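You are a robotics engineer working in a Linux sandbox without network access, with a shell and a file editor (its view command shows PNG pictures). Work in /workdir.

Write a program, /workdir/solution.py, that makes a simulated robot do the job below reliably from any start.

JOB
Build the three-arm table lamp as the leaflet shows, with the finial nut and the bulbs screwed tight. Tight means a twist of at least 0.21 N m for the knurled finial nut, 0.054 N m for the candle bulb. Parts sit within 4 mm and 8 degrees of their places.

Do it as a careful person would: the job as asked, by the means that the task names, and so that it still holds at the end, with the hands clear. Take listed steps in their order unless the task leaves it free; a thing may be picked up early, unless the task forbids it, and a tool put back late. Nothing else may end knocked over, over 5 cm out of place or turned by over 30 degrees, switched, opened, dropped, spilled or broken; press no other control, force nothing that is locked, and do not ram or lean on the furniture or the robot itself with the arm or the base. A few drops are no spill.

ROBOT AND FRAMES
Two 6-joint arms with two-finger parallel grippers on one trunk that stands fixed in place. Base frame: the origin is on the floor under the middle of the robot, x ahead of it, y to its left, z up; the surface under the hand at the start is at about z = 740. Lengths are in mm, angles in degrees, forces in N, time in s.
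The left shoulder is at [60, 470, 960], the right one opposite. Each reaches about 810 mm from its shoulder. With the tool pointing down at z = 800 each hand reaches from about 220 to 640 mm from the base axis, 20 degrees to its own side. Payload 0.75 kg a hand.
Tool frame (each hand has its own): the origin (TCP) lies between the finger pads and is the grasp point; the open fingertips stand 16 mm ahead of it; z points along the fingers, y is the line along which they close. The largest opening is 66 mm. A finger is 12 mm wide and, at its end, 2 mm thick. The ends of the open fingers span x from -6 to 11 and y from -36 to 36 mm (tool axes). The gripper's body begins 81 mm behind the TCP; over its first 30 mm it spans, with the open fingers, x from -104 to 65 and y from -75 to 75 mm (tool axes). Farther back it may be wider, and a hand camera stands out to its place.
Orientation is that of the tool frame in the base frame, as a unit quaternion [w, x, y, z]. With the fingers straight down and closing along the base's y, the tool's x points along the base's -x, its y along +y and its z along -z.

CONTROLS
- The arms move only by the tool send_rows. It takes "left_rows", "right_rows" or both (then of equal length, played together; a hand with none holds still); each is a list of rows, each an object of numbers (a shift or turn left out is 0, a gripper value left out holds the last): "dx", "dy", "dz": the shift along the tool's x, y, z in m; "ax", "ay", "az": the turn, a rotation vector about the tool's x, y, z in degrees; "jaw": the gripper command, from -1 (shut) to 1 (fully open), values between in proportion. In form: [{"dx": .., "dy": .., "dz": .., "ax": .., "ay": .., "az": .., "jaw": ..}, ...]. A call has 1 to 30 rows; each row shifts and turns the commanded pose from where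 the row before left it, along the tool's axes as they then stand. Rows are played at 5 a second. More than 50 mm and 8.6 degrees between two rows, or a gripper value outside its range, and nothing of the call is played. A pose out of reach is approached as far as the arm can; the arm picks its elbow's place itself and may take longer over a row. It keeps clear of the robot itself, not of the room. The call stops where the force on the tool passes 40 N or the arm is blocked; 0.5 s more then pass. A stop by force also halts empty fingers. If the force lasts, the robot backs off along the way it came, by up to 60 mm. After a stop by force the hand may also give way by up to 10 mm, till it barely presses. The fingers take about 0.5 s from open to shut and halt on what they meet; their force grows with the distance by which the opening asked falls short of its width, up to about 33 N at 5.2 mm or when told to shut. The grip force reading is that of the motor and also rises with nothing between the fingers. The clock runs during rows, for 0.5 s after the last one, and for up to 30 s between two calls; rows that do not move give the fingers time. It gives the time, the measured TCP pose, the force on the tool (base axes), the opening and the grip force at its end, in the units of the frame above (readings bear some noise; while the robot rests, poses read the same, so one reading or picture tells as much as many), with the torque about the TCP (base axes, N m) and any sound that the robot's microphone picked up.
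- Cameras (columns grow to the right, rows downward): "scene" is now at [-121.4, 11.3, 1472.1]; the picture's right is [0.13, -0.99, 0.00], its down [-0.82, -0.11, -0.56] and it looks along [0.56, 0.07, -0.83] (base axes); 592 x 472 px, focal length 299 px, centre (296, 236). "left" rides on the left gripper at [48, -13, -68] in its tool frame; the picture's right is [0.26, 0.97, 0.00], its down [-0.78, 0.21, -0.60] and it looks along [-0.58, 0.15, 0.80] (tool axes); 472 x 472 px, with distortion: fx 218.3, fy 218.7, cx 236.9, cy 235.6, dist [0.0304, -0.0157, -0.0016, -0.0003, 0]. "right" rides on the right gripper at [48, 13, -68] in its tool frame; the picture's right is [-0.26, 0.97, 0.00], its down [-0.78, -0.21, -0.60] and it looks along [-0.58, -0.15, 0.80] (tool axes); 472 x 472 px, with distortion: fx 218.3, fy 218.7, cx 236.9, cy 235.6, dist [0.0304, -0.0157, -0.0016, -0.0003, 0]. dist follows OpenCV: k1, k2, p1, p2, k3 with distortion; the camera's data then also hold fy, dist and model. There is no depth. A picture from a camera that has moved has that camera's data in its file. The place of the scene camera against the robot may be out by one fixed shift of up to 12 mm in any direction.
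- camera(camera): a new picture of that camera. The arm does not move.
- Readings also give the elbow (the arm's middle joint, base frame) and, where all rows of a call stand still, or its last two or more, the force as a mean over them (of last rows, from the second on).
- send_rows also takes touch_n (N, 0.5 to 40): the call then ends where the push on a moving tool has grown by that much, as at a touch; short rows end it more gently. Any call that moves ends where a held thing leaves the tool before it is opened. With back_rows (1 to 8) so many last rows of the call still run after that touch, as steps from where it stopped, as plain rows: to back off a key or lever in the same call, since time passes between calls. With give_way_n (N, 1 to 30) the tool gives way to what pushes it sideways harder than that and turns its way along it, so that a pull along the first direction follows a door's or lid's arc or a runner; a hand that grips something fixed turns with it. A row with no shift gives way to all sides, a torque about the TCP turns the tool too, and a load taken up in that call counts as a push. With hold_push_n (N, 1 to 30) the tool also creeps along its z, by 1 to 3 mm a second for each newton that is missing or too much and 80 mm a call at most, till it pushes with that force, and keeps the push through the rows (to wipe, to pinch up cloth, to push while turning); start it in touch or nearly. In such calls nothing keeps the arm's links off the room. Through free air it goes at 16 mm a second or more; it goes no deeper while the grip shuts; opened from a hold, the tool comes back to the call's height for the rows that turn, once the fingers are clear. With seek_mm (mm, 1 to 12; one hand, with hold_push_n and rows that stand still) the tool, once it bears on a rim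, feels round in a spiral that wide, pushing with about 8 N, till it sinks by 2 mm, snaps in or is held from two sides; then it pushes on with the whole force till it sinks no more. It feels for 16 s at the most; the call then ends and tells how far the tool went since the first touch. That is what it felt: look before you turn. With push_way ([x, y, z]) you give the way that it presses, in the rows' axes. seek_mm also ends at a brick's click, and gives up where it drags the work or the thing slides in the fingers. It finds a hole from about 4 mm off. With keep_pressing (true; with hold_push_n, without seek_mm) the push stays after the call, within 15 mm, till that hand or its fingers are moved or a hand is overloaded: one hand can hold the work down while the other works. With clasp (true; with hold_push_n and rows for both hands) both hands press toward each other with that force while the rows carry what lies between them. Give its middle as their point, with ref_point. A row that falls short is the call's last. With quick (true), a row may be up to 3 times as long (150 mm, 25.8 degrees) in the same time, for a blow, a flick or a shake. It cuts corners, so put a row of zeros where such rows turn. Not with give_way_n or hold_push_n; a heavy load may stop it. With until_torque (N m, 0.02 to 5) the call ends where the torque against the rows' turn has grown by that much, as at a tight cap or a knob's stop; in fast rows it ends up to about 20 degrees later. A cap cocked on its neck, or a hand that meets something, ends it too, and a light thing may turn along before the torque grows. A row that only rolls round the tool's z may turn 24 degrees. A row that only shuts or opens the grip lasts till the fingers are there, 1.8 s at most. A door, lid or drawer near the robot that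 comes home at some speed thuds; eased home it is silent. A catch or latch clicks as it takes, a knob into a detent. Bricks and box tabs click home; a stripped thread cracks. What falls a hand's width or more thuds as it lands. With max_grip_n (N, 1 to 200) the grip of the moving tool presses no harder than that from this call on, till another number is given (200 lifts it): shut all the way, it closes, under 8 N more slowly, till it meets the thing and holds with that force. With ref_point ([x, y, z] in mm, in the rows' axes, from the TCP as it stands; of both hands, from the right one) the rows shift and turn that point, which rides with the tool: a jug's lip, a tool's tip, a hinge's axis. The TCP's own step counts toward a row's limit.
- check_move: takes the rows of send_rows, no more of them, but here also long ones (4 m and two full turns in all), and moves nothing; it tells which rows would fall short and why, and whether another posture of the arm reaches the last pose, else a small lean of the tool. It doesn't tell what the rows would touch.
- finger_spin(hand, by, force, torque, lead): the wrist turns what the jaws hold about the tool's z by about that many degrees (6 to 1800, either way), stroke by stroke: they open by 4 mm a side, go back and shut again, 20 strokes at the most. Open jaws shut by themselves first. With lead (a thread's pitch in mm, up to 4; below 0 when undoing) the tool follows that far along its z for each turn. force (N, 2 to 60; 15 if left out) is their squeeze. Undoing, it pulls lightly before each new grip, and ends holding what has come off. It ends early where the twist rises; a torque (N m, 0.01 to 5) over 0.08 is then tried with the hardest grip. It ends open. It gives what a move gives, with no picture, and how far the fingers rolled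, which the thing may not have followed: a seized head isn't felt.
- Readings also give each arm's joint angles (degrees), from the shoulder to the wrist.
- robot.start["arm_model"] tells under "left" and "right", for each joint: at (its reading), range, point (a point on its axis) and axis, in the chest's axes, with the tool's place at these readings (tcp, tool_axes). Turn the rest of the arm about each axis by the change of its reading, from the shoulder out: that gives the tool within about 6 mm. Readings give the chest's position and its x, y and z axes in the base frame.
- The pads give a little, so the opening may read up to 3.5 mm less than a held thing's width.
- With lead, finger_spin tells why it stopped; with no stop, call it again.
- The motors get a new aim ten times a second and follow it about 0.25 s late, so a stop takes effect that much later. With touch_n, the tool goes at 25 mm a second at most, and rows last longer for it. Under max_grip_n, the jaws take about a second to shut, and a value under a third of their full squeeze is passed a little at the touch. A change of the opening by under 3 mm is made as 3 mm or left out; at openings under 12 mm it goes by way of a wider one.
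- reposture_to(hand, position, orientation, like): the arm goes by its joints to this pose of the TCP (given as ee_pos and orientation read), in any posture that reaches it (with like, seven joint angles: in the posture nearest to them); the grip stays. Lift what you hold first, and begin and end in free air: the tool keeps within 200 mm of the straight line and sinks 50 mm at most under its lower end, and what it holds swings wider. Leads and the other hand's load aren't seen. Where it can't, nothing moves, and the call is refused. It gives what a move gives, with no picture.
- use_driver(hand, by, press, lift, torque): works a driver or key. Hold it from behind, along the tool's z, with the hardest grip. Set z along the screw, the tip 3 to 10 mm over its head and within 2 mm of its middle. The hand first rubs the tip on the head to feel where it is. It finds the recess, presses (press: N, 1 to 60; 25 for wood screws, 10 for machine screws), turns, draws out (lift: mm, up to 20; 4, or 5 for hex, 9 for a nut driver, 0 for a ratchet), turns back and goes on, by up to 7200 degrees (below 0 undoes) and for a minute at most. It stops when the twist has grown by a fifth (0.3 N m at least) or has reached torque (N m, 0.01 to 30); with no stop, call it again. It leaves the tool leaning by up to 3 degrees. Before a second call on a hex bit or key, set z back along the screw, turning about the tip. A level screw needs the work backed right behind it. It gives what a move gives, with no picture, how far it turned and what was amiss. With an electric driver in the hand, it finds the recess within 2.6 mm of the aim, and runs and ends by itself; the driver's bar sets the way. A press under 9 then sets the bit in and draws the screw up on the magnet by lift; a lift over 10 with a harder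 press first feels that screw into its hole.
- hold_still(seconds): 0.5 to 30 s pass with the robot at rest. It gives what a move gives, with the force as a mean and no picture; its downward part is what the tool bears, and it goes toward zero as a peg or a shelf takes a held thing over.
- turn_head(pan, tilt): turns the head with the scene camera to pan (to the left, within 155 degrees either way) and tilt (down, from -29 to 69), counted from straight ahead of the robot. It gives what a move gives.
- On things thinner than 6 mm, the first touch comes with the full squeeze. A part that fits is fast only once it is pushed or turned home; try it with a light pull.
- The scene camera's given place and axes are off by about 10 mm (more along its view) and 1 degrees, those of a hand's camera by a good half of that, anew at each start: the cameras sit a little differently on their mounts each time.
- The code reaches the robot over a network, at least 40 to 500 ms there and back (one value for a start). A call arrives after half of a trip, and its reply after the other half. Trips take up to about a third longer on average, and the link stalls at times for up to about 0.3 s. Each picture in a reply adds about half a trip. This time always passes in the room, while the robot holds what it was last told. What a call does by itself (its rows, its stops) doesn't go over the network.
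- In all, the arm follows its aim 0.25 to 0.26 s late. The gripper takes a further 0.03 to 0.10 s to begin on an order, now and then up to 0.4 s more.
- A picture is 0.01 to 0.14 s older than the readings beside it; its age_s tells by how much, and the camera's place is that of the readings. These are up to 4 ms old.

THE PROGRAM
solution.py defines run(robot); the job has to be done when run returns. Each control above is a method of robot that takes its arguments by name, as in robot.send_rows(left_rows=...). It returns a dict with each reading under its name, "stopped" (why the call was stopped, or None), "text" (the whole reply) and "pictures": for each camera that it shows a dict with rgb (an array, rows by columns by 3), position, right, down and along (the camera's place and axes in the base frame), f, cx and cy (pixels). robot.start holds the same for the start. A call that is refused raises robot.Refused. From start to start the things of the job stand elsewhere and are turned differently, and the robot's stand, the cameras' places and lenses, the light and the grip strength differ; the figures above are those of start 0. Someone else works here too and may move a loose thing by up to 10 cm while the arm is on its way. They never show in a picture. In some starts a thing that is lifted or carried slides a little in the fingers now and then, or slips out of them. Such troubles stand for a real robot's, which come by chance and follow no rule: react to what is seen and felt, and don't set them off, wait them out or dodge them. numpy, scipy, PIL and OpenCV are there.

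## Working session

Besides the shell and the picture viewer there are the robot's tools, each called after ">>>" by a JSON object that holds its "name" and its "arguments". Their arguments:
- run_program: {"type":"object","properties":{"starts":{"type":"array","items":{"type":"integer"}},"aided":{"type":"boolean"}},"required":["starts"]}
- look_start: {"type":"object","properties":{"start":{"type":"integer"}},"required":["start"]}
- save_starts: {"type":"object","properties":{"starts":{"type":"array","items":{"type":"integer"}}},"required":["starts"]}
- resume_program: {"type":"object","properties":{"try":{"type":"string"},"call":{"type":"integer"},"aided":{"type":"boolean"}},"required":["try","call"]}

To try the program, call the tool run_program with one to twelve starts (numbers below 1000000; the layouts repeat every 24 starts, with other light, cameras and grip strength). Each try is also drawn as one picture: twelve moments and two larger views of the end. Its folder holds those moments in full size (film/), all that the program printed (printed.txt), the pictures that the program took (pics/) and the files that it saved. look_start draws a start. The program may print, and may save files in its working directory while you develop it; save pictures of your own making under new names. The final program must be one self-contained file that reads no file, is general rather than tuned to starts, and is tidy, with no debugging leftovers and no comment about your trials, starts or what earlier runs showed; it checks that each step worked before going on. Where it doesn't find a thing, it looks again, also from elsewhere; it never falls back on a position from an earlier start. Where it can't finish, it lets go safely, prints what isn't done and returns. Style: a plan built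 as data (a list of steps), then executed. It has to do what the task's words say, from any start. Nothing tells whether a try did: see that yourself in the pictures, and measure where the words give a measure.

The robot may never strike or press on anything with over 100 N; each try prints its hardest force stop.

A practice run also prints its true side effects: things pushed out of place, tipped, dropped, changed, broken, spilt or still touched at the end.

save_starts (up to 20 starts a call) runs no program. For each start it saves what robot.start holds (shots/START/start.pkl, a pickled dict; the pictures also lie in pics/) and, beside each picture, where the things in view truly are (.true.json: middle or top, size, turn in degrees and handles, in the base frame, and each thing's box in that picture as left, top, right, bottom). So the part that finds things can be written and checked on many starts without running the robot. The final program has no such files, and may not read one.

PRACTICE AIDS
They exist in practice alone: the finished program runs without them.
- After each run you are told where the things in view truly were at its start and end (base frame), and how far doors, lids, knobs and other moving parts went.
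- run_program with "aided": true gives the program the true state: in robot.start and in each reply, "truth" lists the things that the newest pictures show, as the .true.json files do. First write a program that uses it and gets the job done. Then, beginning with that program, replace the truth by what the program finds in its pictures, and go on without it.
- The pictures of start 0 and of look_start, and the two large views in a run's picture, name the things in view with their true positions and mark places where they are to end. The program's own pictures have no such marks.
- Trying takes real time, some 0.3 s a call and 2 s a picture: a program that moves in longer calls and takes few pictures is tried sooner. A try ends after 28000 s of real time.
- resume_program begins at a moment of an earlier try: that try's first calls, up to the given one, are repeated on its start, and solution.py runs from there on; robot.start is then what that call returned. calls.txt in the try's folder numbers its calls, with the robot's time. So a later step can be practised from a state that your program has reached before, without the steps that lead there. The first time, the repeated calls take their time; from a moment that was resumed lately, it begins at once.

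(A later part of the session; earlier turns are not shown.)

>>> {"name": "run_program", "arguments": {"starts": [0,3], "aided": true}}

```text
start 0: the program ran to its end; ended at 1917 s after 738 calls; force stops 0; side effects: none; picture: runs/040_start0/film.png
truly, at the start (base frame, mm): lamp foot middle [513.0, -50.0, 829.0], turned -90.0 degrees; brass stem middle [365.0, -169.0, 767.0], turned 66.0 degrees; china bead middle [400.0, 21.0, 764.0], turned -114.0 degrees; lamp hub middle [423.0, 100.0, 762.0], turned -90.0 degrees; hub cover middle [373.0, -42.0, 756.0], turned -90.0 degrees; lamp arm middle [383.0, -262.0, 800.0], turned -90.0 degrees; drip pan middle [329.0, 180.0, 755.0], turned 77.0 degrees; candle sleeve middle [541.0, 77.0, 763.0], turned 12.0 degrees; tulip shade middle [408.0, 246.0, 783.0], turned 79.0 degrees; lamp arm middle [478.0, -262.0, 800.0], turned -90.0 degrees; drip pan middle [488.0, 188.0, 755.0], turned -90.0 degrees; candle sleeve middle [488.0, 91.0, 763.0], turned 56.0 degrees; tulip shade middle [380.0, 382.0, 774.0], turned -44.0 degrees; lamp arm middle [573.0, -262.0, 800.0], turned -90.0 degrees; drip pan middle [583.0, 188.0, 755.0], turned -90.0 degrees; candle sleeve middle [543.0, -159.0, 763.0], turned -45.0 degrees
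truly, at the end (base frame, mm): lamp foot middle [512.0, -50.0, 829.0], turned -85.0 degrees; brass stem middle [512.0, -50.0, 803.0], turned -166.0 degrees; china bead middle [376.0, -19.0, 764.0], turned -92.0 degrees; lamp hub middle [423.0, 100.0, 762.0], turned -90.0 degrees; hub cover middle [335.0, -41.0, 756.0], turned -108.0 degrees; lamp arm middle [383.0, -262.0, 800.0], turned -90.0 degrees; drip pan middle [329.0, 180.0, 755.0], turned 77.0 degrees; candle sleeve middle [541.0, 77.0, 763.0], turned 12.0 degrees; tulip shade middle [408.0, 246.0, 783.0], turned 79.0 degrees; lamp arm middle [478.0, -262.0, 800.0], turned -90.0 degrees; drip pan middle [488.0, 188.0, 755.0], turned -90.0 degrees; candle sleeve middle [488.0, 91.0, 763.0], turned 56.0 degrees; tulip shade middle [380.0, 382.0, 774.0], turned -44.0 degrees; lamp arm middle [573.0, -262.0, 800.0], turned -90.0 degrees; drip pan middle [583.0, 188.0, 755.0], turned -90.0 degrees; candle sleeve middle [543.0, -159.0, 763.0], turned -45.0 degrees
At mount bead - the bead won't go on
At mount bead - the bead has left the fingers
At mount bead - the bead isn't to be found
At mount bead - the bead isn't to be found
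At mount bead - the bead isn't to be found
At mount bead - the bead isn't to be found
Not done: mount bead; draw_foot; make_room; mount hub; mount arm 1; mount arm 2; mount arm 3; face_arms; mount cover; mount nut; tighten nut; mount pan 1; mount pan 2; mount pan 3; mount sleeve 1; mount sleeve 2; mount sleeve 3; mount bulb 1; tighten bulb; mount bulb 2; tighten bulb; mount bulb 3; tighten bulb; mount shade 1; mount shade 2; mount shade 3; finish
At give_up - the bead isn't to be found
At give_up - the bead isn't to be found
At give_up - the bead isn't to be found
At give_up - the bead isn't to be found
At give_up - the bead isn't to be found
At give_up - the bead isn't to be found

start 3: the program ran to its end; ended at 744 s after 353 calls; force stops 0; side effects: lamp ball is still touched; picture: runs/040_start3/film.png
truly, at the start (base frame, mm): lamp foot middle [534.0, -45.0, 829.0], turned -91.0 degrees; brass stem middle [403.0, -163.0, 767.0], turned -8.0 degrees; china bead middle [396.0, 43.0, 764.0], turned -91.0 degrees; lamp hub middle [447.0, 107.0, 762.0], turned -91.0 degrees; hub cover middle [395.0, -34.0, 756.0], turned -91.0 degrees; lamp arm middle [400.0, -254.0, 800.0], turned -91.0 degrees; drip pan middle [358.0, 185.0, 755.0], turned -66.0 degrees; candle sleeve middle [537.0, 105.0, 763.0], turned -91.0 degrees; tulip shade middle [367.0, 292.0, 783.0], turned 155.0 degrees; lamp arm middle [495.0, -256.0, 800.0], turned -91.0 degrees; drip pan middle [514.0, 194.0, 755.0], turned -91.0 degrees; candle sleeve middle [631.0, 33.0, 763.0], turned -91.0 degrees; tulip shade middle [487.0, 392.0, 767.0], turned -3.0 degrees; lamp arm middle [590.0, -258.0, 800.0], turned -91.0 degrees; drip pan middle [594.0, 190.0, 755.0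], turned -99.0 degrees; candle sleeve middle [537.0, -151.0, 763.0], turned -148.0 degrees
truly, at the end (base frame, mm): lamp foot middle [541.0, -34.0, 829.0], turned -87.0 degrees; brass stem middle [541.0, -34.0, 803.0], turned 60.0 degrees; china bead middle [524.0, -38.0, 924.0], turned -80.0 degrees; lamp hub middle [448.0, 108.0, 762.0], turned -91.0 degrees; hub cover middle [395.0, -33.0, 756.0], turned -91.0 degrees; lamp arm middle [401.0, -254.0, 800.0], turned -91.0 degrees; drip pan middle [359.0, 185.0, 755.0], turned -66.0 degrees; candle sleeve middle [538.0, 106.0, 763.0], turned -91.0 degrees; tulip shade middle [368.0, 292.0, 783.0], turned 155.0 degrees; lamp arm middle [496.0, -255.0, 800.0], turned -91.0 degrees; drip pan middle [515.0, 194.0, 755.0], turned -91.0 degrees; candle sleeve middle [632.0, 34.0, 763.0], turned -91.0 degrees; tulip shade middle [487.0, 392.0, 767.0], turned -3.0 degrees; lamp arm middle [591.0, -257.0, 800.0], turned -91.0 degrees; drip pan middle [595.0, 191.0, 755.0], turned -99.0 degrees; candle sleeve middle [538.0, -150.0, 763.0], turned -148.0 degrees
At mount bead - the bead won't go on
At mount bead - the bead won't go on
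At mount bead - the bead won't go on
At mount bead - the bead won't go on
At mount bead - the bead won't go on
At mount bead - the bead won't go on
Not done: mount bead; draw_foot; make_room; mount hub; mount arm 1; mount arm 2; mount arm 3; face_arms; mount cover; mount nut; tighten nut; mount pan 1; mount pan 2; mount pan 3; mount sleeve 1; mount sleeve 2; mount sleeve 3; mount bulb 1; tighten bulb; mount bulb 2; tighten bulb; mount bulb 3; tighten bulb; mount shade 1; mount shade 2; mount shade 3; finish
At give_up - no way to bring the bead to its place
At give_up - no way to bring the bead to its place
At give_up - no way to bring the bead to its place
At give_up - no way to bring the bead to its place
At give_up - no way to bring the bead to its place
At give_up - no way to bring the bead to its place
```

```bash
cd /workdir/runs; head -100 040_start0/log.txt | tail -76 | cut -c1-170; ls 040_start0/pics | head -3
```

```text
  47    116    swing right 1 [ 426.4 -125.5 1010.6] [ 34  10  95  33  49 138] miss [2.3 1.4 4.7]
  48    116 found foot:0.61 bead:0.56 arm:0.40 arm:0.40 arm:0.37 pan:0.72 cover:0.67 sleeve:0.66 sleeve:0.66 bulb:0.63 sleeve:0.62 bulb:0.62 bulb:0.62 pan:0.58 pan:0.56 n
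  48    116 STEP 1 mount stem cpu 25
  48    116  plan stem loose [ 376.9 -164.2  767.8] -> [522.4 -42.1 784.2] right lean 45 camera down cost 5 [56.0 56.0]
  49    149    swing left 1 [ 299.5  468.2 1081.0] [  0 -23 109   1  93   0] miss [-1.4 -2.7  0.3]
  50    154    swing right 1 [ 339.7 -129.1  824.2] [ 66  37  94 -42  75 132] miss [-0.1  4.3  3.8]
  51    154    locate stem [-1.7  1.9 -0.8  0.1 -0.0 -0.0] sup 0.35 n 167 true [ 365.0 -169.0  767.0] tilt 0 relerr [ 0.7 -1.3  0.8] 0.1s
  52    158    glide right [ 357.0 -147.2  794.3] miss [-0.1  0.2 -0.6] 0.3 F [-0.1 -1.4  2.7] w 56.1
  53    158    locate stem [-0.2  0.2  0.2  0.1  0.1 -0.0] sup 0.29 n 339 true [ 365.0 -169.0  767.0] tilt 0 relerr [ 0.5 -1.1  0.9] 0.2s
  54    161    glide right [ 367.8 -155.5  781.0] miss [-0.1  0.8 -0.0] 0.4 F [0.4 2.3 1.8] w 56.1
  55    161    locate stem [ 0.1 -0.2  0.0 -0.0  0.0 -0.0] sup 0.26 n 510 true [ 365.0 -169.0  767.0] tilt 0 relerr [ 0.7 -1.3  1.0] 0.2s
  56    164    glide right [ 373.5 -161.6  774.5] miss [-0.0 -0.7  0.5] 0.4 F [0.9 1.5 0.9] w 56.1
  57    166    shut right F [0.3 1.6 2.5] w 39.6 32.9
  58    170    glide right [ 372.7 -164.3  816.2] miss [-0.7 -2.4 -3.0] 0.1 F [ 3.2  3.6 -5.7] w 39.6
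  59    170    examine stem [ 0.8 -0.5  0.5 -0.3  4.4  0.3] sup 0.36 n 155 true [ 364.0 -172.0  809.0] tilt 0 relerr [ 0.7 -0.2  0.3] 0.5s
  59    170  plan stem held [ 374.2 -164.2  808.5] -> [522.4 -42.1 784.2] right lean 50 camera down cost 2 [ 0.0 56.0]
  60    178    swing right 3 [521.1 -44.1 964.6] [ 29  37  66  52  58 -74] miss [-1.4  0.0 -1.5]
  61    178    examine stem [ 0.2 -0.4 -0.1 -0.0  0.1  0.0] sup 0.31 n 156 true [512.0 -49.0 957.0] tilt 4 relerr [-0.8 -0.9 -0.3] 0.4s
  61    178    locate_lamp foot [-0.5 -0.6  0.8  0.0  0.2 -0.0] sup 0.36 n 45 true [513.0 -50.0 829.0] tilt 0 err [ 8.6  7.5 -0.0] 0.0s
  62    182    glide right [521.8 -45.2 959.7] miss [ 0.2 -0.8 -3.3] 0.4 F [ 9.8  5.9 -1.6] w 39.6
  63    184    glide right [522.8 -44.4 952.4] miss [ 1.2 -0.1  4.5] 0.4 F [ 0.7 -0.3  1.1] w 39.6
  64    184    examine stem [ 0.0  0.1 -0.1 -0.1  0.3  0.2] sup 0.28 n 157 true [514.0 -50.0 945.0] tilt 5 relerr [ 0.0 -0.3 -1.1] 0.4s
  64    184    locate_lamp foot [-0.5 -2.0  1.2 -0.0  0.2 -0.0] sup 0.39 n 98 true [513.0 -50.0 829.0] tilt 0 err [8.2 5.4 1.1] 0.0s
  65    188    glide right [519.7 -45.9 939.0] miss [-1.4  0.5 -1.0] 0.2 F [0.1 0.3 1.1] w 39.6
  66    188    examine stem [-0.0 -0.0  0.1 -0.0  0.0  0.1] sup 0.30 n 158 true [511.0 -51.0 932.0] tilt 5 relerr [ 0.5  1.3 -1.8] 0.4s
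  66    188    locate_lamp foot [-0.4 -0.9  0.5  0.1  0.0  0.0] sup 0.48 n 99 true [513.0 -50.0 829.0] tilt 0 err [8.0 4.7 1.6] 0.0s
  67    192    glide right [521.2 -46.9 927.9] miss [0.5 0.5 1.4] 0.2 F [0.4 0.8 2.4] w 39.6
  68    192    examine stem [ 0.1 -0.0 -0.2  0.0  0.3 -0.0] sup 0.30 n 157 true [513.0 -52.0 921.0] tilt 5 relerr [ 0.4  2.2 -2.7] 0.4s
  68    192    locate_lamp foot [-0.0 -0.5  0.2  0.2  0.0 -0.0] sup 0.59 n 97 true [513.0 -50.0 829.0] tilt 0 err [8.0 4.3 1.8] 0.0s
  69    199    glide right [520.8 -45.3 811.6] miss [0.1 2.4 3.0] 0.5 F [-5.7 -1.8  1.5] w 39.6
  70    199    examine stem [-1.9 -0.3  0.4 -0.2 -1.1  0.2] sup 0.25 n 127 true [512.0 -51.0 805.0] tilt 1 relerr [ 2.0  4.3 -1.9] 0.5s
  70    199    locate_lamp foot [-0.1 -0.7 -2.7  0.9 -0.3  0.0] sup 0.39 n 357 true [513.0 -50.0 829.0] tilt 0 err [ 8.4  4.6 -0.9] 0.0s
  71    202    glide right [522.4 -45.5 811.5] miss [ 1.2  0.4 -0.1] 0.2 F [-6.9 -3.8  1.6] w 39.6
  73    207    glide right [519.5 -82.6 843.0] miss [ 0.9  0.6 -0.7] 0.2 F [ 7.5  4.0 -3.1] w 55.7
  74    207    locate_lamp foot [ 1.4  4.9  0.1 -0.3 -0.2  0.0] sup 0.40 n 540 true [513.0 -50.0 829.0] tilt 0 err [ 9.3  8.4 -0.8] 0.1s
  74    207    confirm stem [ 0.4 -0.3  0.5 -0.3 -0.1 -0.0] sup 0.21 n 169 true [513.0 -50.0 803.0] tilt 0 relerr [-0.0  0.4  0.5] 0.0s
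  74    207 STEP 2 mount bead cpu 30
  74    207  plan bead loose [407.9  26.3 764.7] -> [522.3 -41.7 820.2] right lean 22 camera down cost 3 [55.5 55.5]
  75    212    swing right 3 [407.9   4.3 839.2] [ 46  42  70  22  55 -50] miss [0.1 2.4 6.3]
  76    212    locate bead [-0.9 -0.8 -0.2  0.1 -0.0 -0.0] sup 0.57 n 106 true [400.0  21.0 764.0] tilt 0 relerr [-2.3 -3.8  1.3] 0.0s
  77    215    glide right [409.3  11.3 800.0] miss [ 2.4 -3.0 -0.2] 0.1 F [-3.4 -4.3  1.7] w 55.7
  78    215    locate bead [-0.0  0.4 -0.7  0.2 -0.0 -0.0] sup 0.48 n 203 true [400.0  21.0 764.0] tilt 0 relerr [-2.4 -3.4  0.6] 0.0s
  79    219    glide right [406.2  21.9 779.3] miss [-0.8 -0.4 -1.8] 0.1 F [-4.6 -6.3  1.5] w 55.7
  80    219    locate bead [ 0.0  0.3 -0.5  0.1 -0.0  0.0] sup 0.43 n 297 true [400.0  21.0 764.0] tilt 0 relerr [-2.3 -3.1  0.1] 0.0s
  81    222    glide right [407.0  25.5 771.6] miss [-0.0 -0.9  0.4] 0.0 F [-3.8 -5.0  2.7] w 55.7
  82    224    shut right F [-3.5 -3.3  2.9] w 39.6 32.8
  83    228    glide right [406.9  27.0 812.8] miss [-0.5 -0.3 -4.0] 0.8 F [ 0.4  1.0 -3.7] w 39.6
  84    228    examine bead [ 0.1 -0.3 -0.8 -0.2  1.4  0.0] sup 0.27 n 81 true [400.0  22.0 807.0] tilt 1 relerr [-3.1 -4.4  0.5] 0.3s
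  84    228  plan bead held [406.3  25.9 806.7] -> [522.3 -41.7 820.2] right lean 24 camera down cost 1 [ 0.0 55.5]
  85    232    swing right 3 [522.1 -42.1 964.0] [ 36  47  37  18  80 -35] miss [-0.7 -1.6  0.9]
  86    232    examine bead [ 0.1  0.0 -0.1  0.1 -0.1 -0.0] sup 0.28 n 82 true [514.0 -49.0 953.0] tilt 1 relerr [-1.1 -1.7  2.3] 0.3s
  86    232    locate_lamp foot [-0.5  0.6 -0.9 -0.2  0.2  0.0] sup 0.60 n 395 true [513.0 -50.0 829.0] tilt 0 err [ 8.7  8.6 -1.7] 0.0s
  87    236    glide right [522.7 -38.6 959.7] miss [0.2 1.1 1.6] 0.5 F [-8.5 -6.4 -3.0] w 39.6
  88    238    glide right [523.1 -40.0 945.3] miss [ 0.6 -0.3  2.2] 0.1 F [9.7 7.0 0.9] w 39.6
  89    238    examine bead [ 0.1  0.0 -0.1 -0.0  0.1  0.0] sup 0.30 n 83 true [515.0 -48.0 937.0] tilt 1 relerr [-1.4 -2.1  2.7] 0.3s
  89    238    locate_lamp foot [ 0.3  1.2  0.0 -0.7  0.3 -0.0] sup 0.61 n 796 true [513.0 -50.0 829.0] tilt 0 err [ 8.8  9.1 -1.7] 0.1s
  90    242    glide right [522.2 -37.2 933.3] miss [-0.6  1.1 -0.7] 0.4 F [-2.2 -3.6  3.2] w 39.6
  91    242    examine bead [ 0.0  0.0 -0.1 -0.0  0.1  0.0] sup 0.26 n 82 true [514.0 -45.0 924.0] tilt 1 relerr [-1.3 -4.6  3.2] 0.3s
  91    242    locate_lamp foot [-0.1 -1.0 -0.2 -0.4  0.1 -0.0] sup 0.56 n 797 true [513.0 -50.0 829.0] tilt 0 err [ 8.8  8.5 -2.0] 0.1s
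  92    246    glide right [523.2 -37.3 932.9] miss [ 0.5  2.1 13.3] 1.2 F [6.1 4.3 7.3] w 39.6
  93    246    examine bead [-0.1 -0.1  0.1 -0.1  0.9  0.0] sup 0.28 n 81 true [515.0 -45.0 924.0] tilt 1 relerr [-1.6 -2.7  3.3] 0.3s
  93    246    locate_lamp foot [-0.1 -0.2  0.1 -0.4  0.2 -0.0] sup 0.57 n 757 true [513.0 -50.0 829.0] tilt 0 err [ 8.7  8.4 -1.9] 0.1s
  94    250    glide right [523.2 -39.9 951.1] miss [ 0.7 -0.3 -3.0] 0.4 F [-10.2  -7.2  -3.0] w 39.6
  95    252    glide right [521.3 -39.2 940.3] miss [-1.2  0.5 -2.5] 0.4 F [11.9  9.6 -0.2] w 39.6
  96    252    examine bead [ 0.0 -0.0  0.0 -0.1  0.4  0.1] sup 0.26 n 82 true [513.0 -47.0 932.0] tilt 0 relerr [-0.8 -2.3  2.4] 0.3s
  96    252    locate_lamp foot [ 0.2  0.5 -0.3 -0.5  0.2 -0.0] sup 0.59 n 779 true [513.0 -50.0 829.0] tilt 0 err [ 8.8  8.8 -2.2] 0.1s
  97    256    glide right [523.6 -40.6 934.2] miss [ 1.0 -1.3  0.7] 0.2 F [12.0  9.0 -1.5] w 39.6
  98    256    examine bead [ 0.0  0.0 -0.0 -0.2  0.1  0.1] sup 0.27 n 83 true [515.0 -48.0 926.0] tilt 1 relerr [-0.9 -3.6  2.7] 0.3s
  98    256    locate_lamp foot [ 0.1  0.1 -0.3 -0.5  0.1 -0.0] sup 0.57 n 776 true [513.0 -50.0 829.0] tilt 0 err [ 9.0  8.9 -2.5] 0.1s
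  99    260    glide right [525.6 -38.1 932.6] miss [ 3.0  1.1 13.4] 1.4 F [ 2.4 -0.2 11.4] w 39.6
 100    260    examine bead [-0.5 -0.0  0.6  0.1  3.6 -0.0] sup 0.23 n 83 true [517.0 -45.0 924.0] tilt 4 relerr [-1.1 -3.1  2.9] 0.3s
 100    260    locate_lamp foot [-0.3 -0.5  0.3 -0.4  0.1 -0.0] sup 0.55 n 721 true [513.0 -50.0 829.0] tilt 0 err [ 8.8  8.4 -2.2] 0.1s
 101    264    glide right [523.1 -38.8 958.1] miss [0.7 0.9 4.3] 0.8 F [-2.9 -1.9 -1.1] w 39.6
 102    266    glide right [523.7 -38.5 942.6] miss [-0.5  1.2  0.1] 0.3 F [0.5 0.1 1.7] w 39.6
 103    266    examine bead [-0.6 -0.1  0.6  0.1  3.4 -0.0] sup 0.25 n 84 true [515.0 -46.0 934.0] tilt 6 relerr [-0.4 -2.1  2.7] 0.3s
 103    266    locate_lamp foot [ 0.1  0.1  0.3 -0.4  0.1 -0.0] sup 0.57 n 757 true [513.0 -50.0 829.0] tilt 0 err [ 8.8  8.5 -1.9] 0.1s
000_left.json
000_left.png
000_right.json
```

View /workdir/runs/040_start0/crops_1.jpg

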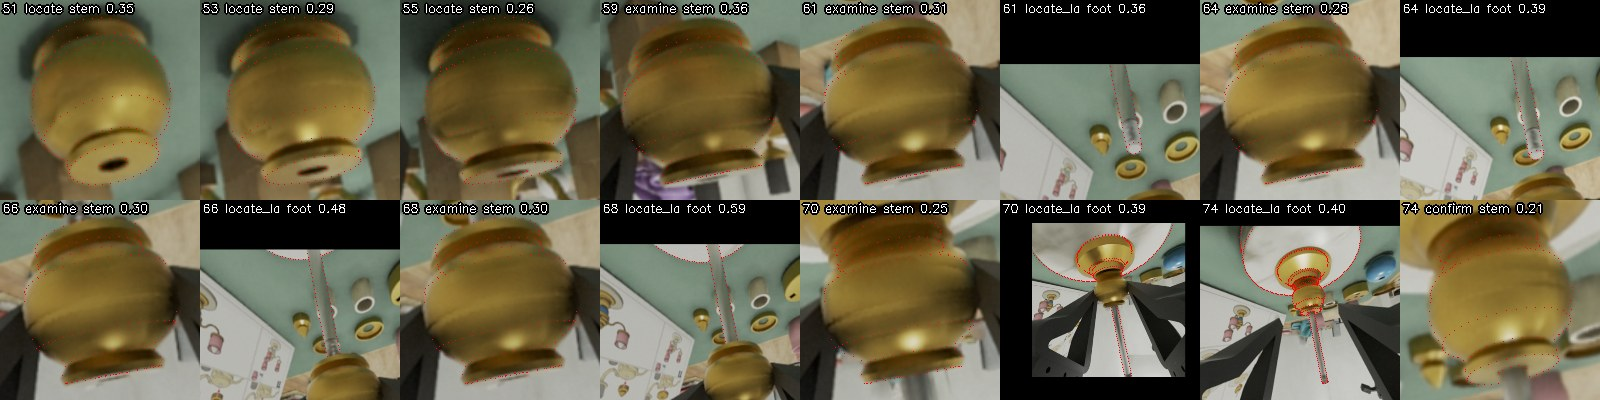

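```bash
cd /workdir/dev; wc -l src/*; cat src/00_head* src/10_geometry* src/20_arm* src/25_shapes*
```

```text
    21 src/00_head.py
    67 src/10_geometry.py
    85 src/20_arm.py
   262 src/25_shapes.py
    87 src/30_view.py
   119 src/35_calibrate.py
   122 src/40_fit.py
   150 src/42_find.py
   144 src/45_room.py
   114 src/50_hand.py
   145 src/55_grasp.py
   258 src/60_planner.py
   426 src/70_job.py
  2000 total
"""Builds the three-arm table lamp.  Lengths are in mm, angles in degrees, poses are 4x4 matrices."""
import functools
import itertools
import math
from collections import Counter
from dataclasses import dataclass, replace

import cv2
import numpy as np
from scipy import ndimage
from scipy.spatial import ConvexHull, cKDTree
from scipy.spatial.transform import Rotation

cv2.setNumThreads(1)
X, Y, Z = 0, 1, 2
UP = np.array([0.0, 0.0, 1.0])


class Trouble(Exception):
    """A step did not work as meant."""


# ------------------------------------------------------------------ geometry

def spin(axis, degrees):
    """The pose (or poses) turned about one of the axes."""
    angle = np.radians(degrees)
    T = np.tile(np.eye(4), np.shape(angle) + (1, 1))
    i, j = (axis + 1) % 3, (axis + 2) % 3
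    T[..., i, i] = T[..., j, j] = np.cos(angle)
    T[..., j, i], T[..., i, j] = np.sin(angle), -np.sin(angle)
    return T


def shift(x, y=None, z=None):
    """The pose (or poses) shifted by a vector, or by three numbers."""
    vector = np.asarray(x, float) if y is None else np.stack(np.broadcast_arrays(x, y, z), -1)
    T = np.tile(np.eye(4), vector.shape[:-1] + (1, 1))
    T[..., :3, 3] = vector
    return T


def turned_about(centre, degrees):
    """The motion (or motions) about the upright line through a point."""
    return shift(centre) @ spin(Z, degrees) @ shift(-centre)


def from_step(step):
    """The pose for six numbers: a shift and a rotation vector."""
    step = np.asarray(step, float)
    T = shift(step[..., :3])
    T[..., :3, :3] = Rotation.from_rotvec(step[..., 3:], degrees=True).as_matrix()
    return T


def to_step(T):
    return np.concatenate([T[..., :3, 3], Rotation.from_matrix(T[..., :3, :3]).as_rotvec(degrees=True)], -1)


def inverse(T):
    return np.linalg.inv(T)


def carried(T, points):
    """Points of a frame, as seen from outside it."""
    return np.asarray(points, float) @ np.swapaxes(T[..., :3, :3], -1, -2) + (
        T[..., None, :3, 3] if np.ndim(points) > 1 else T[..., :3, 3])


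def length(vector):
    return np.linalg.norm(vector, axis=-1)


def unit(vector):
    return np.asarray(vector, float) / np.maximum(length(vector), 1e-9)[..., None]


def angle_between(a, b):
    return np.degrees(np.arccos(np.clip(np.sum(unit(a) * unit(b), -1), -1, 1)))


def bearing(vector):
    return np.degrees(np.arctan2(vector[..., Y], vector[..., X]))


def wrapped(degrees, period=360.0):
    return (degrees + period / 2) % period - period / 2


# ------------------------------------------------------------------ the arms

UPPER_ARM, FOREARM, HAND, CRANK = 305.94, 300.0, 199.7, 11.31
JOINT_RANGE = np.array([[-100, -70, 22, -150, 12, -168], [110, 66, 170, 150, 121, 168]], float)
FLANGE_TO_TOOL = shift(HAND, 0, 0) @ spin(Y, 90)

# A finger's cross sections in the tool frame: z, x from and to, y from and to beyond half the opening.
FINGER = np.array([[16.3, -1.5, 8.4, 0, 2.1], [0, -6.5, 12, 1, 7.5], [-20, -13.8, 16.2, 3.1, 17.4],
                   [-40, -21.6, 21, 5.4, 24.2], [-50, -26, 28.5, 6, 25.5], [-80, -28, 29, 6, 27]])


def finger_walls(upper, lower):
    """The planes round the finger between two cross sections, as normals and offsets."""
    slope = (upper - lower)[1:] / (upper[0] - lower[0])
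    normals = np.array([[-1, 0, slope[0]], [1, 0, -slope[1]], [0, -1, slope[2]], [0, 1, -slope[3]], UP, -UP])
    offsets = np.r_[upper[1:] * [-1, 1, -1, 1] + normals[:4, Z] * upper[0], upper[0], -lower[0]]
    return normals, offsets


FINGER_WALLS = [finger_walls(*pair) for pair in zip(FINGER, FINGER[1:])]


class Arm:
    """One arm's kinematics.  The motors' readings are off; `errors` holds what the calibration found."""

    # Spread of the errors: six joint offsets, the camera's shift and turn, the arm's shift and lean on its stand.
    SPREAD = np.array([2, 0.5, 0.5, 4, 4, 4, 6, 6, 6, 0.35, 0.35, 0.35, 2.5, 2.5, 2.5, 0.35, 0.35])

    def __init__(self, side):
        self.side = side
        mirror = 1 if side == "right" else -1
        self.shoulder = np.array([60.0, -470.0 * mirror, 960.0])
        self.signs = np.array([mirror, 1, 1, mirror, 1, mirror])
        self.given_mount = shift(47.6, 12.7 * mirror, -67.6) @ spin(Z, 15 * mirror) @ spin(Y, -36.8) @ spin(Z, 90)
        self.errors, self.balance = np.zeros(len(self.SPREAD)), np.ones(3, np.float32)
        self.level = np.eye(4)

    def links(self, joints):
        """Frames of the shoulder, elbow, wrist and tool at these joint angles."""
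        a = np.moveaxis(np.asarray(joints, float) * self.signs, -1, 0)
        shoulder = shift(self.shoulder) @ spin(Z, a[0]) @ spin(Y, a[1] + CRANK)
        elbow = shoulder @ shift(0, 0, UPPER_ARM) @ spin(Y, a[2] - CRANK - 90)
        wrist = elbow @ shift(FOREARM, 0, 0) @ spin(X, a[3])
        return shoulder, elbow, wrist, wrist @ spin(Y, a[4]) @ spin(X, a[5]) @ FLANGE_TO_TOOL

    def forward(self, joints):
        return self.links(joints)[3]

    def backward(self, T):
        """Joint angles for tool poses, wrist bent downward; NaN where they are out of reach."""
        wrist = T[..., :3, 3] - HAND * T[..., :3, Z] - self.shoulder
        span = length(wrist)
        with np.errstate(invalid="ignore"):
            rise = np.degrees(np.arccos((UPPER_ARM ** 2 + span ** 2 - FOREARM ** 2) / (2 * UPPER_ARM * span)))
            bend = np.degrees(np.arccos((UPPER_ARM ** 2 + FOREARM ** 2 - span ** 2) / (2 * UPPER_ARM * FOREARM)))
        q1, q2, q3 = bearing(wrist), angle_between(wrist, UP) - rise - CRANK, 180 - bend + CRANK
        M = spin(Y, 90 - q2 - q3) @ spin(Z, -q1) @ T @ spin(Y, -90)
        q4, q6 = np.arctan2(M[..., 1, 0], -M[..., 2, 0]), np.arctan2(M[..., 0, 1], M[..., 0, 2])
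        q5 = np.arccos(np.clip(M[..., 0, 0], -1, 1))
        return np.stack([q1, q2, q3, *np.degrees([q4, q5, q6])], -1) * self.signs

    def stand(self, errors):
        """Takes poses from where the arm believes them to where they are."""
        lean = spin(X, errors[..., 15]) @ spin(Y, errors[..., 16])
        return self.level @ shift(self.shoulder + errors[..., 12:15]) @ lean @ shift(-self.shoulder)

    def tool(self, joints):
        """Where the tool truly is at these readings."""
        return self.stand(self.errors) @ self.forward(joints + self.errors[:6])

    def joints_for(self, T):
        """The readings at which the tool truly has these poses; NaN beyond the joints' range."""
        joints = self.backward(inverse(self.stand(self.errors)) @ T) - self.errors[:6]
        fits = ((joints >= JOINT_RANGE[0]) & (joints <= JOINT_RANGE[1])).all(-1)
        return np.where(fits[..., None], joints, np.nan)

    def mount(self, errors):
        """The camera's pose in the tool frame."""
        askew = spin(X, errors[..., 9]) @ spin(Y, errors[..., 10]) @ spin(Z, errors[..., 11])
        return shift(errors[..., 6:9]) @ self.given_mount @ askew

    def camera(self, joints, errors):
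        return self.stand(errors) @ self.forward(joints + errors[..., :6]) @ self.mount(errors)


# ------------------------------------------------------------------ shapes of the parts

NOTHING, BRASS, BLUE, PINK, WHITE, BLACK, STEEL, WOOD, FELT, CLOTH, STUFFS = range(11)
MAT_TOP, TABLE_TOP = 749.0, 740.0
WORK_SPACE = (190, -600), (810, 660)


class Lathe:
    """A turned body about z.  Its outline is a list of (radius, height), from the bottom round the outside."""

    def __init__(self, stuff, outline, at=(0, 0, 0)):
        self.stuff, self.outline, self.at = stuff, np.array(outline, float), np.array(at, float)
        self.low = self.outline[:, 1].min() - 1
        corners = np.round((self.outline - [0, self.low]) * 4 * 16 - 8).astype(np.int32)
        self.section = np.zeros(tuple(corners.max(0)[::-1] // 16 + 4), np.uint8)
        cv2.fillPoly(self.section, [corners], 1, shift=4)
        self.filled = np.maximum.accumulate(self.section[:, ::-1], 1)[:, ::-1]
        self.runs = np.roll(self.outline, -1, 0) - self.outline
        self.sharp = angle_between(self.runs, np.roll(self.runs, 1, 0)) > 40

    def cell(self, points):
        points = points - self.at
        return (np.clip((points[..., Z] - self.low) * 4, 0, self.section.shape[0] - 1).astype(int),
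                np.minimum(np.hypot(points[..., X], points[..., Y]) * 4, self.section.shape[1] - 1).astype(int))

    def holds(self, points):
        return self.section[self.cell(points)] > 0

    def wraps(self, points):
        return self.filled[self.cell(points)] > 0

    def along_outline(self, spacing):
        """Radius, height and the outline's direction at evenly spaced places."""
        reach = np.r_[0, np.cumsum(length(self.runs))]
        at = np.arange(spacing / 2, reach[-1], spacing)
        run = np.searchsorted(reach, at) - 1
        way = unit(self.runs)[run]
        return *(self.outline[run] + way * (at - reach[run])[:, None]).T, way

    def ring(self, radius, height, angle):
        return np.stack(np.broadcast_arrays(radius * np.cos(angle), radius * np.sin(angle), height), -1) + self.at

    def edges(self, eye, spacing):
        """Points on the lines that may show from this eye, and the lines' directions."""
        eye = eye - self.at
        radius, height, way = self.along_outline(spacing)
        with np.errstate(all="ignore"):
            grazing = (radius + way[:, 0] * (eye[Z] - height) / way[:, 1]) / np.hypot(eye[X], eye[Y])
        rim = (np.abs(grazing) < 1) & (radius > 0.5)
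        lines = []
        for side in (-1, 1):
            angle = math.atan2(eye[Y], eye[X]) + side * np.arccos(grazing[rim])
            lines.append((self.ring(radius[rim], height[rim], angle), self.ring(*way[rim].T, angle) - self.at))
        for k in np.flatnonzero(self.outline[:, 0] > 0):
            radius, height = self.outline[k]
            angle = np.linspace(0, 2 * np.pi, max(10, int(2 * np.pi * radius / spacing)), endpoint=False)
            if not self.sharp[k]:
                outward = eye[X] * np.cos(angle) + eye[Y] * np.sin(angle) - radius
                before, after = (outward * run[1] - (eye[Z] - height) * run[0] for run in self.runs[[k - 1, k]])
                angle = angle[before * after < 0]
            lines.append((self.ring(radius, height, angle), self.ring(1, 0, angle + np.pi / 2) - self.at))
        return lines

    def skin(self, spacing):
        radius, height, _ = self.along_outline(spacing)
        return np.vstack([self.ring(r, h, np.linspace(0, 2 * np.pi, int(2 * np.pi * r / spacing) + 1, endpoint=False))
                          for r, h in [*zip(radius, height), *self.outline[self.sharp]]])


class Block:
    """A box between two corners; of NOTHING, it is a hole in what was listed before it."""

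    def __init__(self, stuff, low, high, turn=0.0):
        self.stuff, self.box, self.turn = stuff, np.array([low, high], float), spin(Z, turn)[:3, :3]

    def holds(self, points):
        points = points @ self.turn
        return ((points >= self.box[0]) & (points <= self.box[1])).all(-1)

    wraps = holds

    def edges(self, eye, spacing):
        lines = []
        for axis, one, other in itertools.product(range(3), (0, 1), (0, 1)):
            count = max(3, int((self.box[1, axis] - self.box[0, axis]) / spacing))
            points = np.linspace(*self.box, 2 * count + 1)[1::2]
            points[:, axis - 1], points[:, axis - 2] = self.box[one, axis - 1], self.box[other, axis - 2]
            lines.append((points @ self.turn.T, np.tile(self.turn[:, axis], (count, 1))))
        return lines

    def skin(self, spacing):
        spans = [np.linspace(low, high, int((high - low) / spacing) + 2) for low, high in self.box.T]
        points = np.stack(np.meshgrid(*spans), -1).reshape(-1, 3)
        return points[((points == self.box[0]) | (points == self.box[1])).any(1)] @ self.turn.T


class Tube:
    """A round bar that is bent in the plane of x and z, along a list of (x, z)."""

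    def __init__(self, stuff, radius, bends):
        self.stuff, self.radius, self.bends = stuff, radius, np.insert(np.array(bends, float), Y, 0, 1)
        self.core = self.middle(2.0)[0]

    def middle(self, spacing):
        runs = np.diff(self.bends, axis=0)
        reach = np.r_[0, np.cumsum(length(runs))]
        at = np.arange(spacing / 2, reach[-1], spacing)
        run = np.searchsorted(reach, at) - 1
        return self.bends[run] + unit(runs)[run] * (at - reach[run])[:, None], unit(runs)[run]

    def holds(self, points):
        held = np.abs(points[..., Y]) < self.radius
        near = points[held]
        squares = np.sum(near ** 2, 1)[:, None] - 2 * near @ self.core.T + np.sum(self.core ** 2, 1)
        held[held] = (squares < self.radius ** 2).any(1)
        return held

    wraps = holds

    def edges(self, eye, spacing):
        points, way = self.middle(spacing)
        across = unit(np.cross(way, eye - points)) * self.radius
        return [(points + across, way), (points - across, way)]

    def skin(self, spacing):
        points, way = self.middle(spacing)
        ways = [np.cross(way, [0, 1, 0]), np.array([0, 1.0, 0])]
        return np.vstack([points + self.radius * (ways[0] * math.cos(a) + ways[1] * math.sin(a))
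                          for a in np.arange(8) * np.pi / 4])


class Shape:
    """A part's shape, made of bodies."""

    def __init__(self, *bodies):
        self.bodies = bodies
        self.skin = np.vstack([body.skin(2.5) for body in bodies if body.stuff])
        self.box = np.array([self.skin.min(0) - 0.05, self.skin.max(0) + 0.05])
        self.middle, self.reach = self.box.mean(0), length(self.box[1] - self.box[0]) / 2
        self.stuff = max(bodies, key=lambda body: len(body.skin(4))).stuff

    def stuff_at(self, points):
        stuff = np.zeros(points.shape[:-1], np.uint8)
        for body in self.bodies:
            stuff[body.holds(points)] = body.stuff
        return stuff

    def wraps(self, points):
        """Whether the points lie in the shape or in one of its hollows."""
        return np.any([body.wraps(points) for body in self.bodies if body.stuff], 0)

    def meets(self, eye, targets):
        """What the lines from the eye through the targets meet first, and at what distance."""
        ways = unit(targets - eye)
        with np.errstate(all="ignore"):
            walls = (self.box[:, None] - eye) / ways
        first, last = np.maximum(walls.min(0).max(1), 0), walls.max(0).min(1)
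        stuff, distance = np.zeros(len(ways), np.uint8), np.full(len(ways), np.inf)
        crossing = np.flatnonzero(first < last)
        if len(crossing):
            steps = np.linspace(first[crossing], last[crossing], min(90, int((last - first).max() / 0.9) + 2), axis=1)
            met = self.stuff_at(eye + ways[crossing, None] * steps[..., None])
            hit = (np.arange(len(crossing)), (met > 0).argmax(1))
            stuff[crossing], distance[crossing] = met[hit], np.where(met[hit] > 0, steps[hit], np.inf)
        return stuff, distance

    def edges(self, eye, spacing):
        """The lines that show from this eye: points, the way across each line, and the stuff on either side."""
        points, ways = map(np.vstack, zip(*[line for body in self.bodies for line in body.edges(eye, spacing)]))
        sight = unit(points - eye)
        across = np.cross(sight, ways)
        plain = length(across) > 0.2
        points, across = points[plain], unit(across[plain])
        stuff, distance = self.meets(eye, np.vstack([points - 0.7 * across, points + 0.7 * across]))
        stuff, behind = stuff.reshape(2, -1).T, distance.reshape(2, -1).T - length(points - eye)[:, None]
        shown = (behind.max(1) > -1.5) & (behind.min(1) < 4) & ((behind.min(1) > -4) | (behind.max(1) > 4))
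        return points[shown], across[shown], stuff[shown]


def bored(bore, *outline):
    """An outline closed through a bore of this radius."""
    return [(bore, outline[0][1]), *outline, (bore, outline[-1][1])]


SHAPES = {
    "foot": Shape(Lathe(WHITE, bored(0, (66, 0), (66, 18))),
                  Lathe(BRASS, bored(0, (32, 18), (32, 19), (21, 30), (17.4, 30), (17.4, 36))),
                  Lathe(STEEL, bored(0, (3.7, 36), (3.7, 160)))),
    "stem": Shape(Lathe(BRASS, bored(4, (14.3, 0), (14.3, 4.7), (12, 6), (19, 11), (20.6, 18), (18.5, 25.9),
                                     (11.3, 30.7), (13.2, 33.4), (13.2, 36)))),
    "bead": Shape(Lathe(BLUE, bored(4, (12, 0), (16.6, 4.4), (19.2, 10), (20.2, 15), (19.6, 21), (17, 25.6),
                                    (12.5, 30)))),
    "hub": Shape(Lathe(BRASS, bored(4, (27.4, 0), (27.4, 26))),
                 *[Block(NOTHING, (13.9, -4.1, 4), (22.1, 4.1, 26), turn) for turn in (0, 120, 240)]),
    "arm": Shape(Block(BRASS, (-3.85, -3.85, -19.3), (3.85, 3.85, 0)), Block(BRASS, (-5, -5.5, 0), (11.4, 5.5, 7)),
                 Block(BRASS, (-2.5, -2.5, -20.8), (2.5, 2.5, -19.3)),
                 Tube(BRASS, 3.5, [(11.4, 3.4), (21.2, 3.4), (29.8, -4.3), (35.7, -17), (45, -27), (61.4, -29),
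                                   (75, -22.6), (81.2, -10), (82, -2.8)]),
                 Lathe(BRASS, bored(0, (4, -2.8), (15.7, 7.1), (15.7, 10)), (82, 0, 0)),
                 Lathe(BLACK, [(0, 10), (10, 10), (10, 44), (7.2, 44), (7.2, 31), (0, 31)], (82, 0, 0))),
    "cover": Shape(Lathe(BRASS, bored(4, (23.5, 0), (23.5, 7.8), (18.2, 10), (10, 13), (6, 14.2)))),
    "nut": Shape(Lathe(BRASS, bored(0, (14, 0), (14, 10), (11.8, 10), (6.3, 15), (8.7, 19.5), (6.5, 24.5), (1.8, 32)))),
    "pan": Shape(Lathe(BRASS, [(11, 0), (25.8, 0), (29.2, 2), (29.2, 11.6), (25.8, 11.6), (25.8, 3.4), (11, 3.4)])),
    "sleeve": Shape(Lathe(WHITE, bored(11, (14.5, 0), (14.5, 28)))),
    "bulb": Shape(Lathe(STEEL, bored(0, (3.2, 0), (5.6, 3.3), (5.6, 13.8))),
                  Lathe(WHITE, bored(0, (8.8, 13.8), (15.7, 28.2), (16.9, 36.3), (15.9, 45.5), (11.5, 57.5),
                                     (5.6, 66.9), (1.8, 70.2)))),
    "shade": Shape(Lathe(PINK, [(19, 0), (21.5, 0), (25.5, 12), (27.3, 28), (27, 52), (28.8, 67.5), (26.3, 67.5),
                                (24.5, 52), (24.8, 28), (23, 12)])),
    "rack": Shape(Block(WOOD, (-11, -11, 0), (11, 11, 45)), Block(WOOD, (53, -9, 0), (69, 9, 14)),
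                  Lathe(WOOD, bored(6.2, (16, 0), (16, 16)), (170.3, 10.2, 0))),
}

# How many of each there are, and the tilts at which they can come to rest.
COUNTS = dict(foot=1, stem=1, bead=1, hub=1, arm=3, cover=1, nut=1, pan=3, sleeve=3, bulb=3, shade=3)
RESTS = dict(foot=[0], stem=[0, 70, 115, 180], bead=[0, 90], hub=[0, 90, 180], arm=[0], cover=[0, 180], nut=[0, 115],
             pan=[0, 180], sleeve=[0, 90], bulb=[0, 72, 100], shade=[0, 88, 180])
RACK_TOP = 796.0


@dataclass(eq=False)
class Part:
    kind: str
    seat: np.ndarray        # its pose on its host
    host: object = None     # the part it is mounted on, the hand that holds it, or None if it lies loose
    support: float = 0.0    # how well the pictures bore it out when it was found
    lost: bool = False
    tight: bool = False

    @property
    def shape(self):
        return SHAPES[self.kind]

    @property
    def pose(self):
        return self.seat if self.host is None else self.host.pose @ self.seat

    @property
    def middle(self):
        return carried(self.pose, self.shape.middle)

    @property
    def skin(self):
        return carried(self.pose, self.shape.skin)

    @property
    def seat_skin(self):
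        return carried(self.seat, self.shape.skin[::7])

    def put(self, pose, host):
        self.seat, self.host = pose if host is None else inverse(host.pose) @ pose, host

    def move(self, motion):
        self.put(motion @ self.pose, self.host)

    def overlaps(self, other):
        """Whether the two could not both be there."""
        if length(self.middle - other.middle) > self.shape.reach + other.shape.reach:
            return False
        return any(np.mean(b.shape.wraps(carried(inverse(b.pose), a.skin[::5]))) > 0.15
                   for a, b in ((self, other), (other, self)))
```

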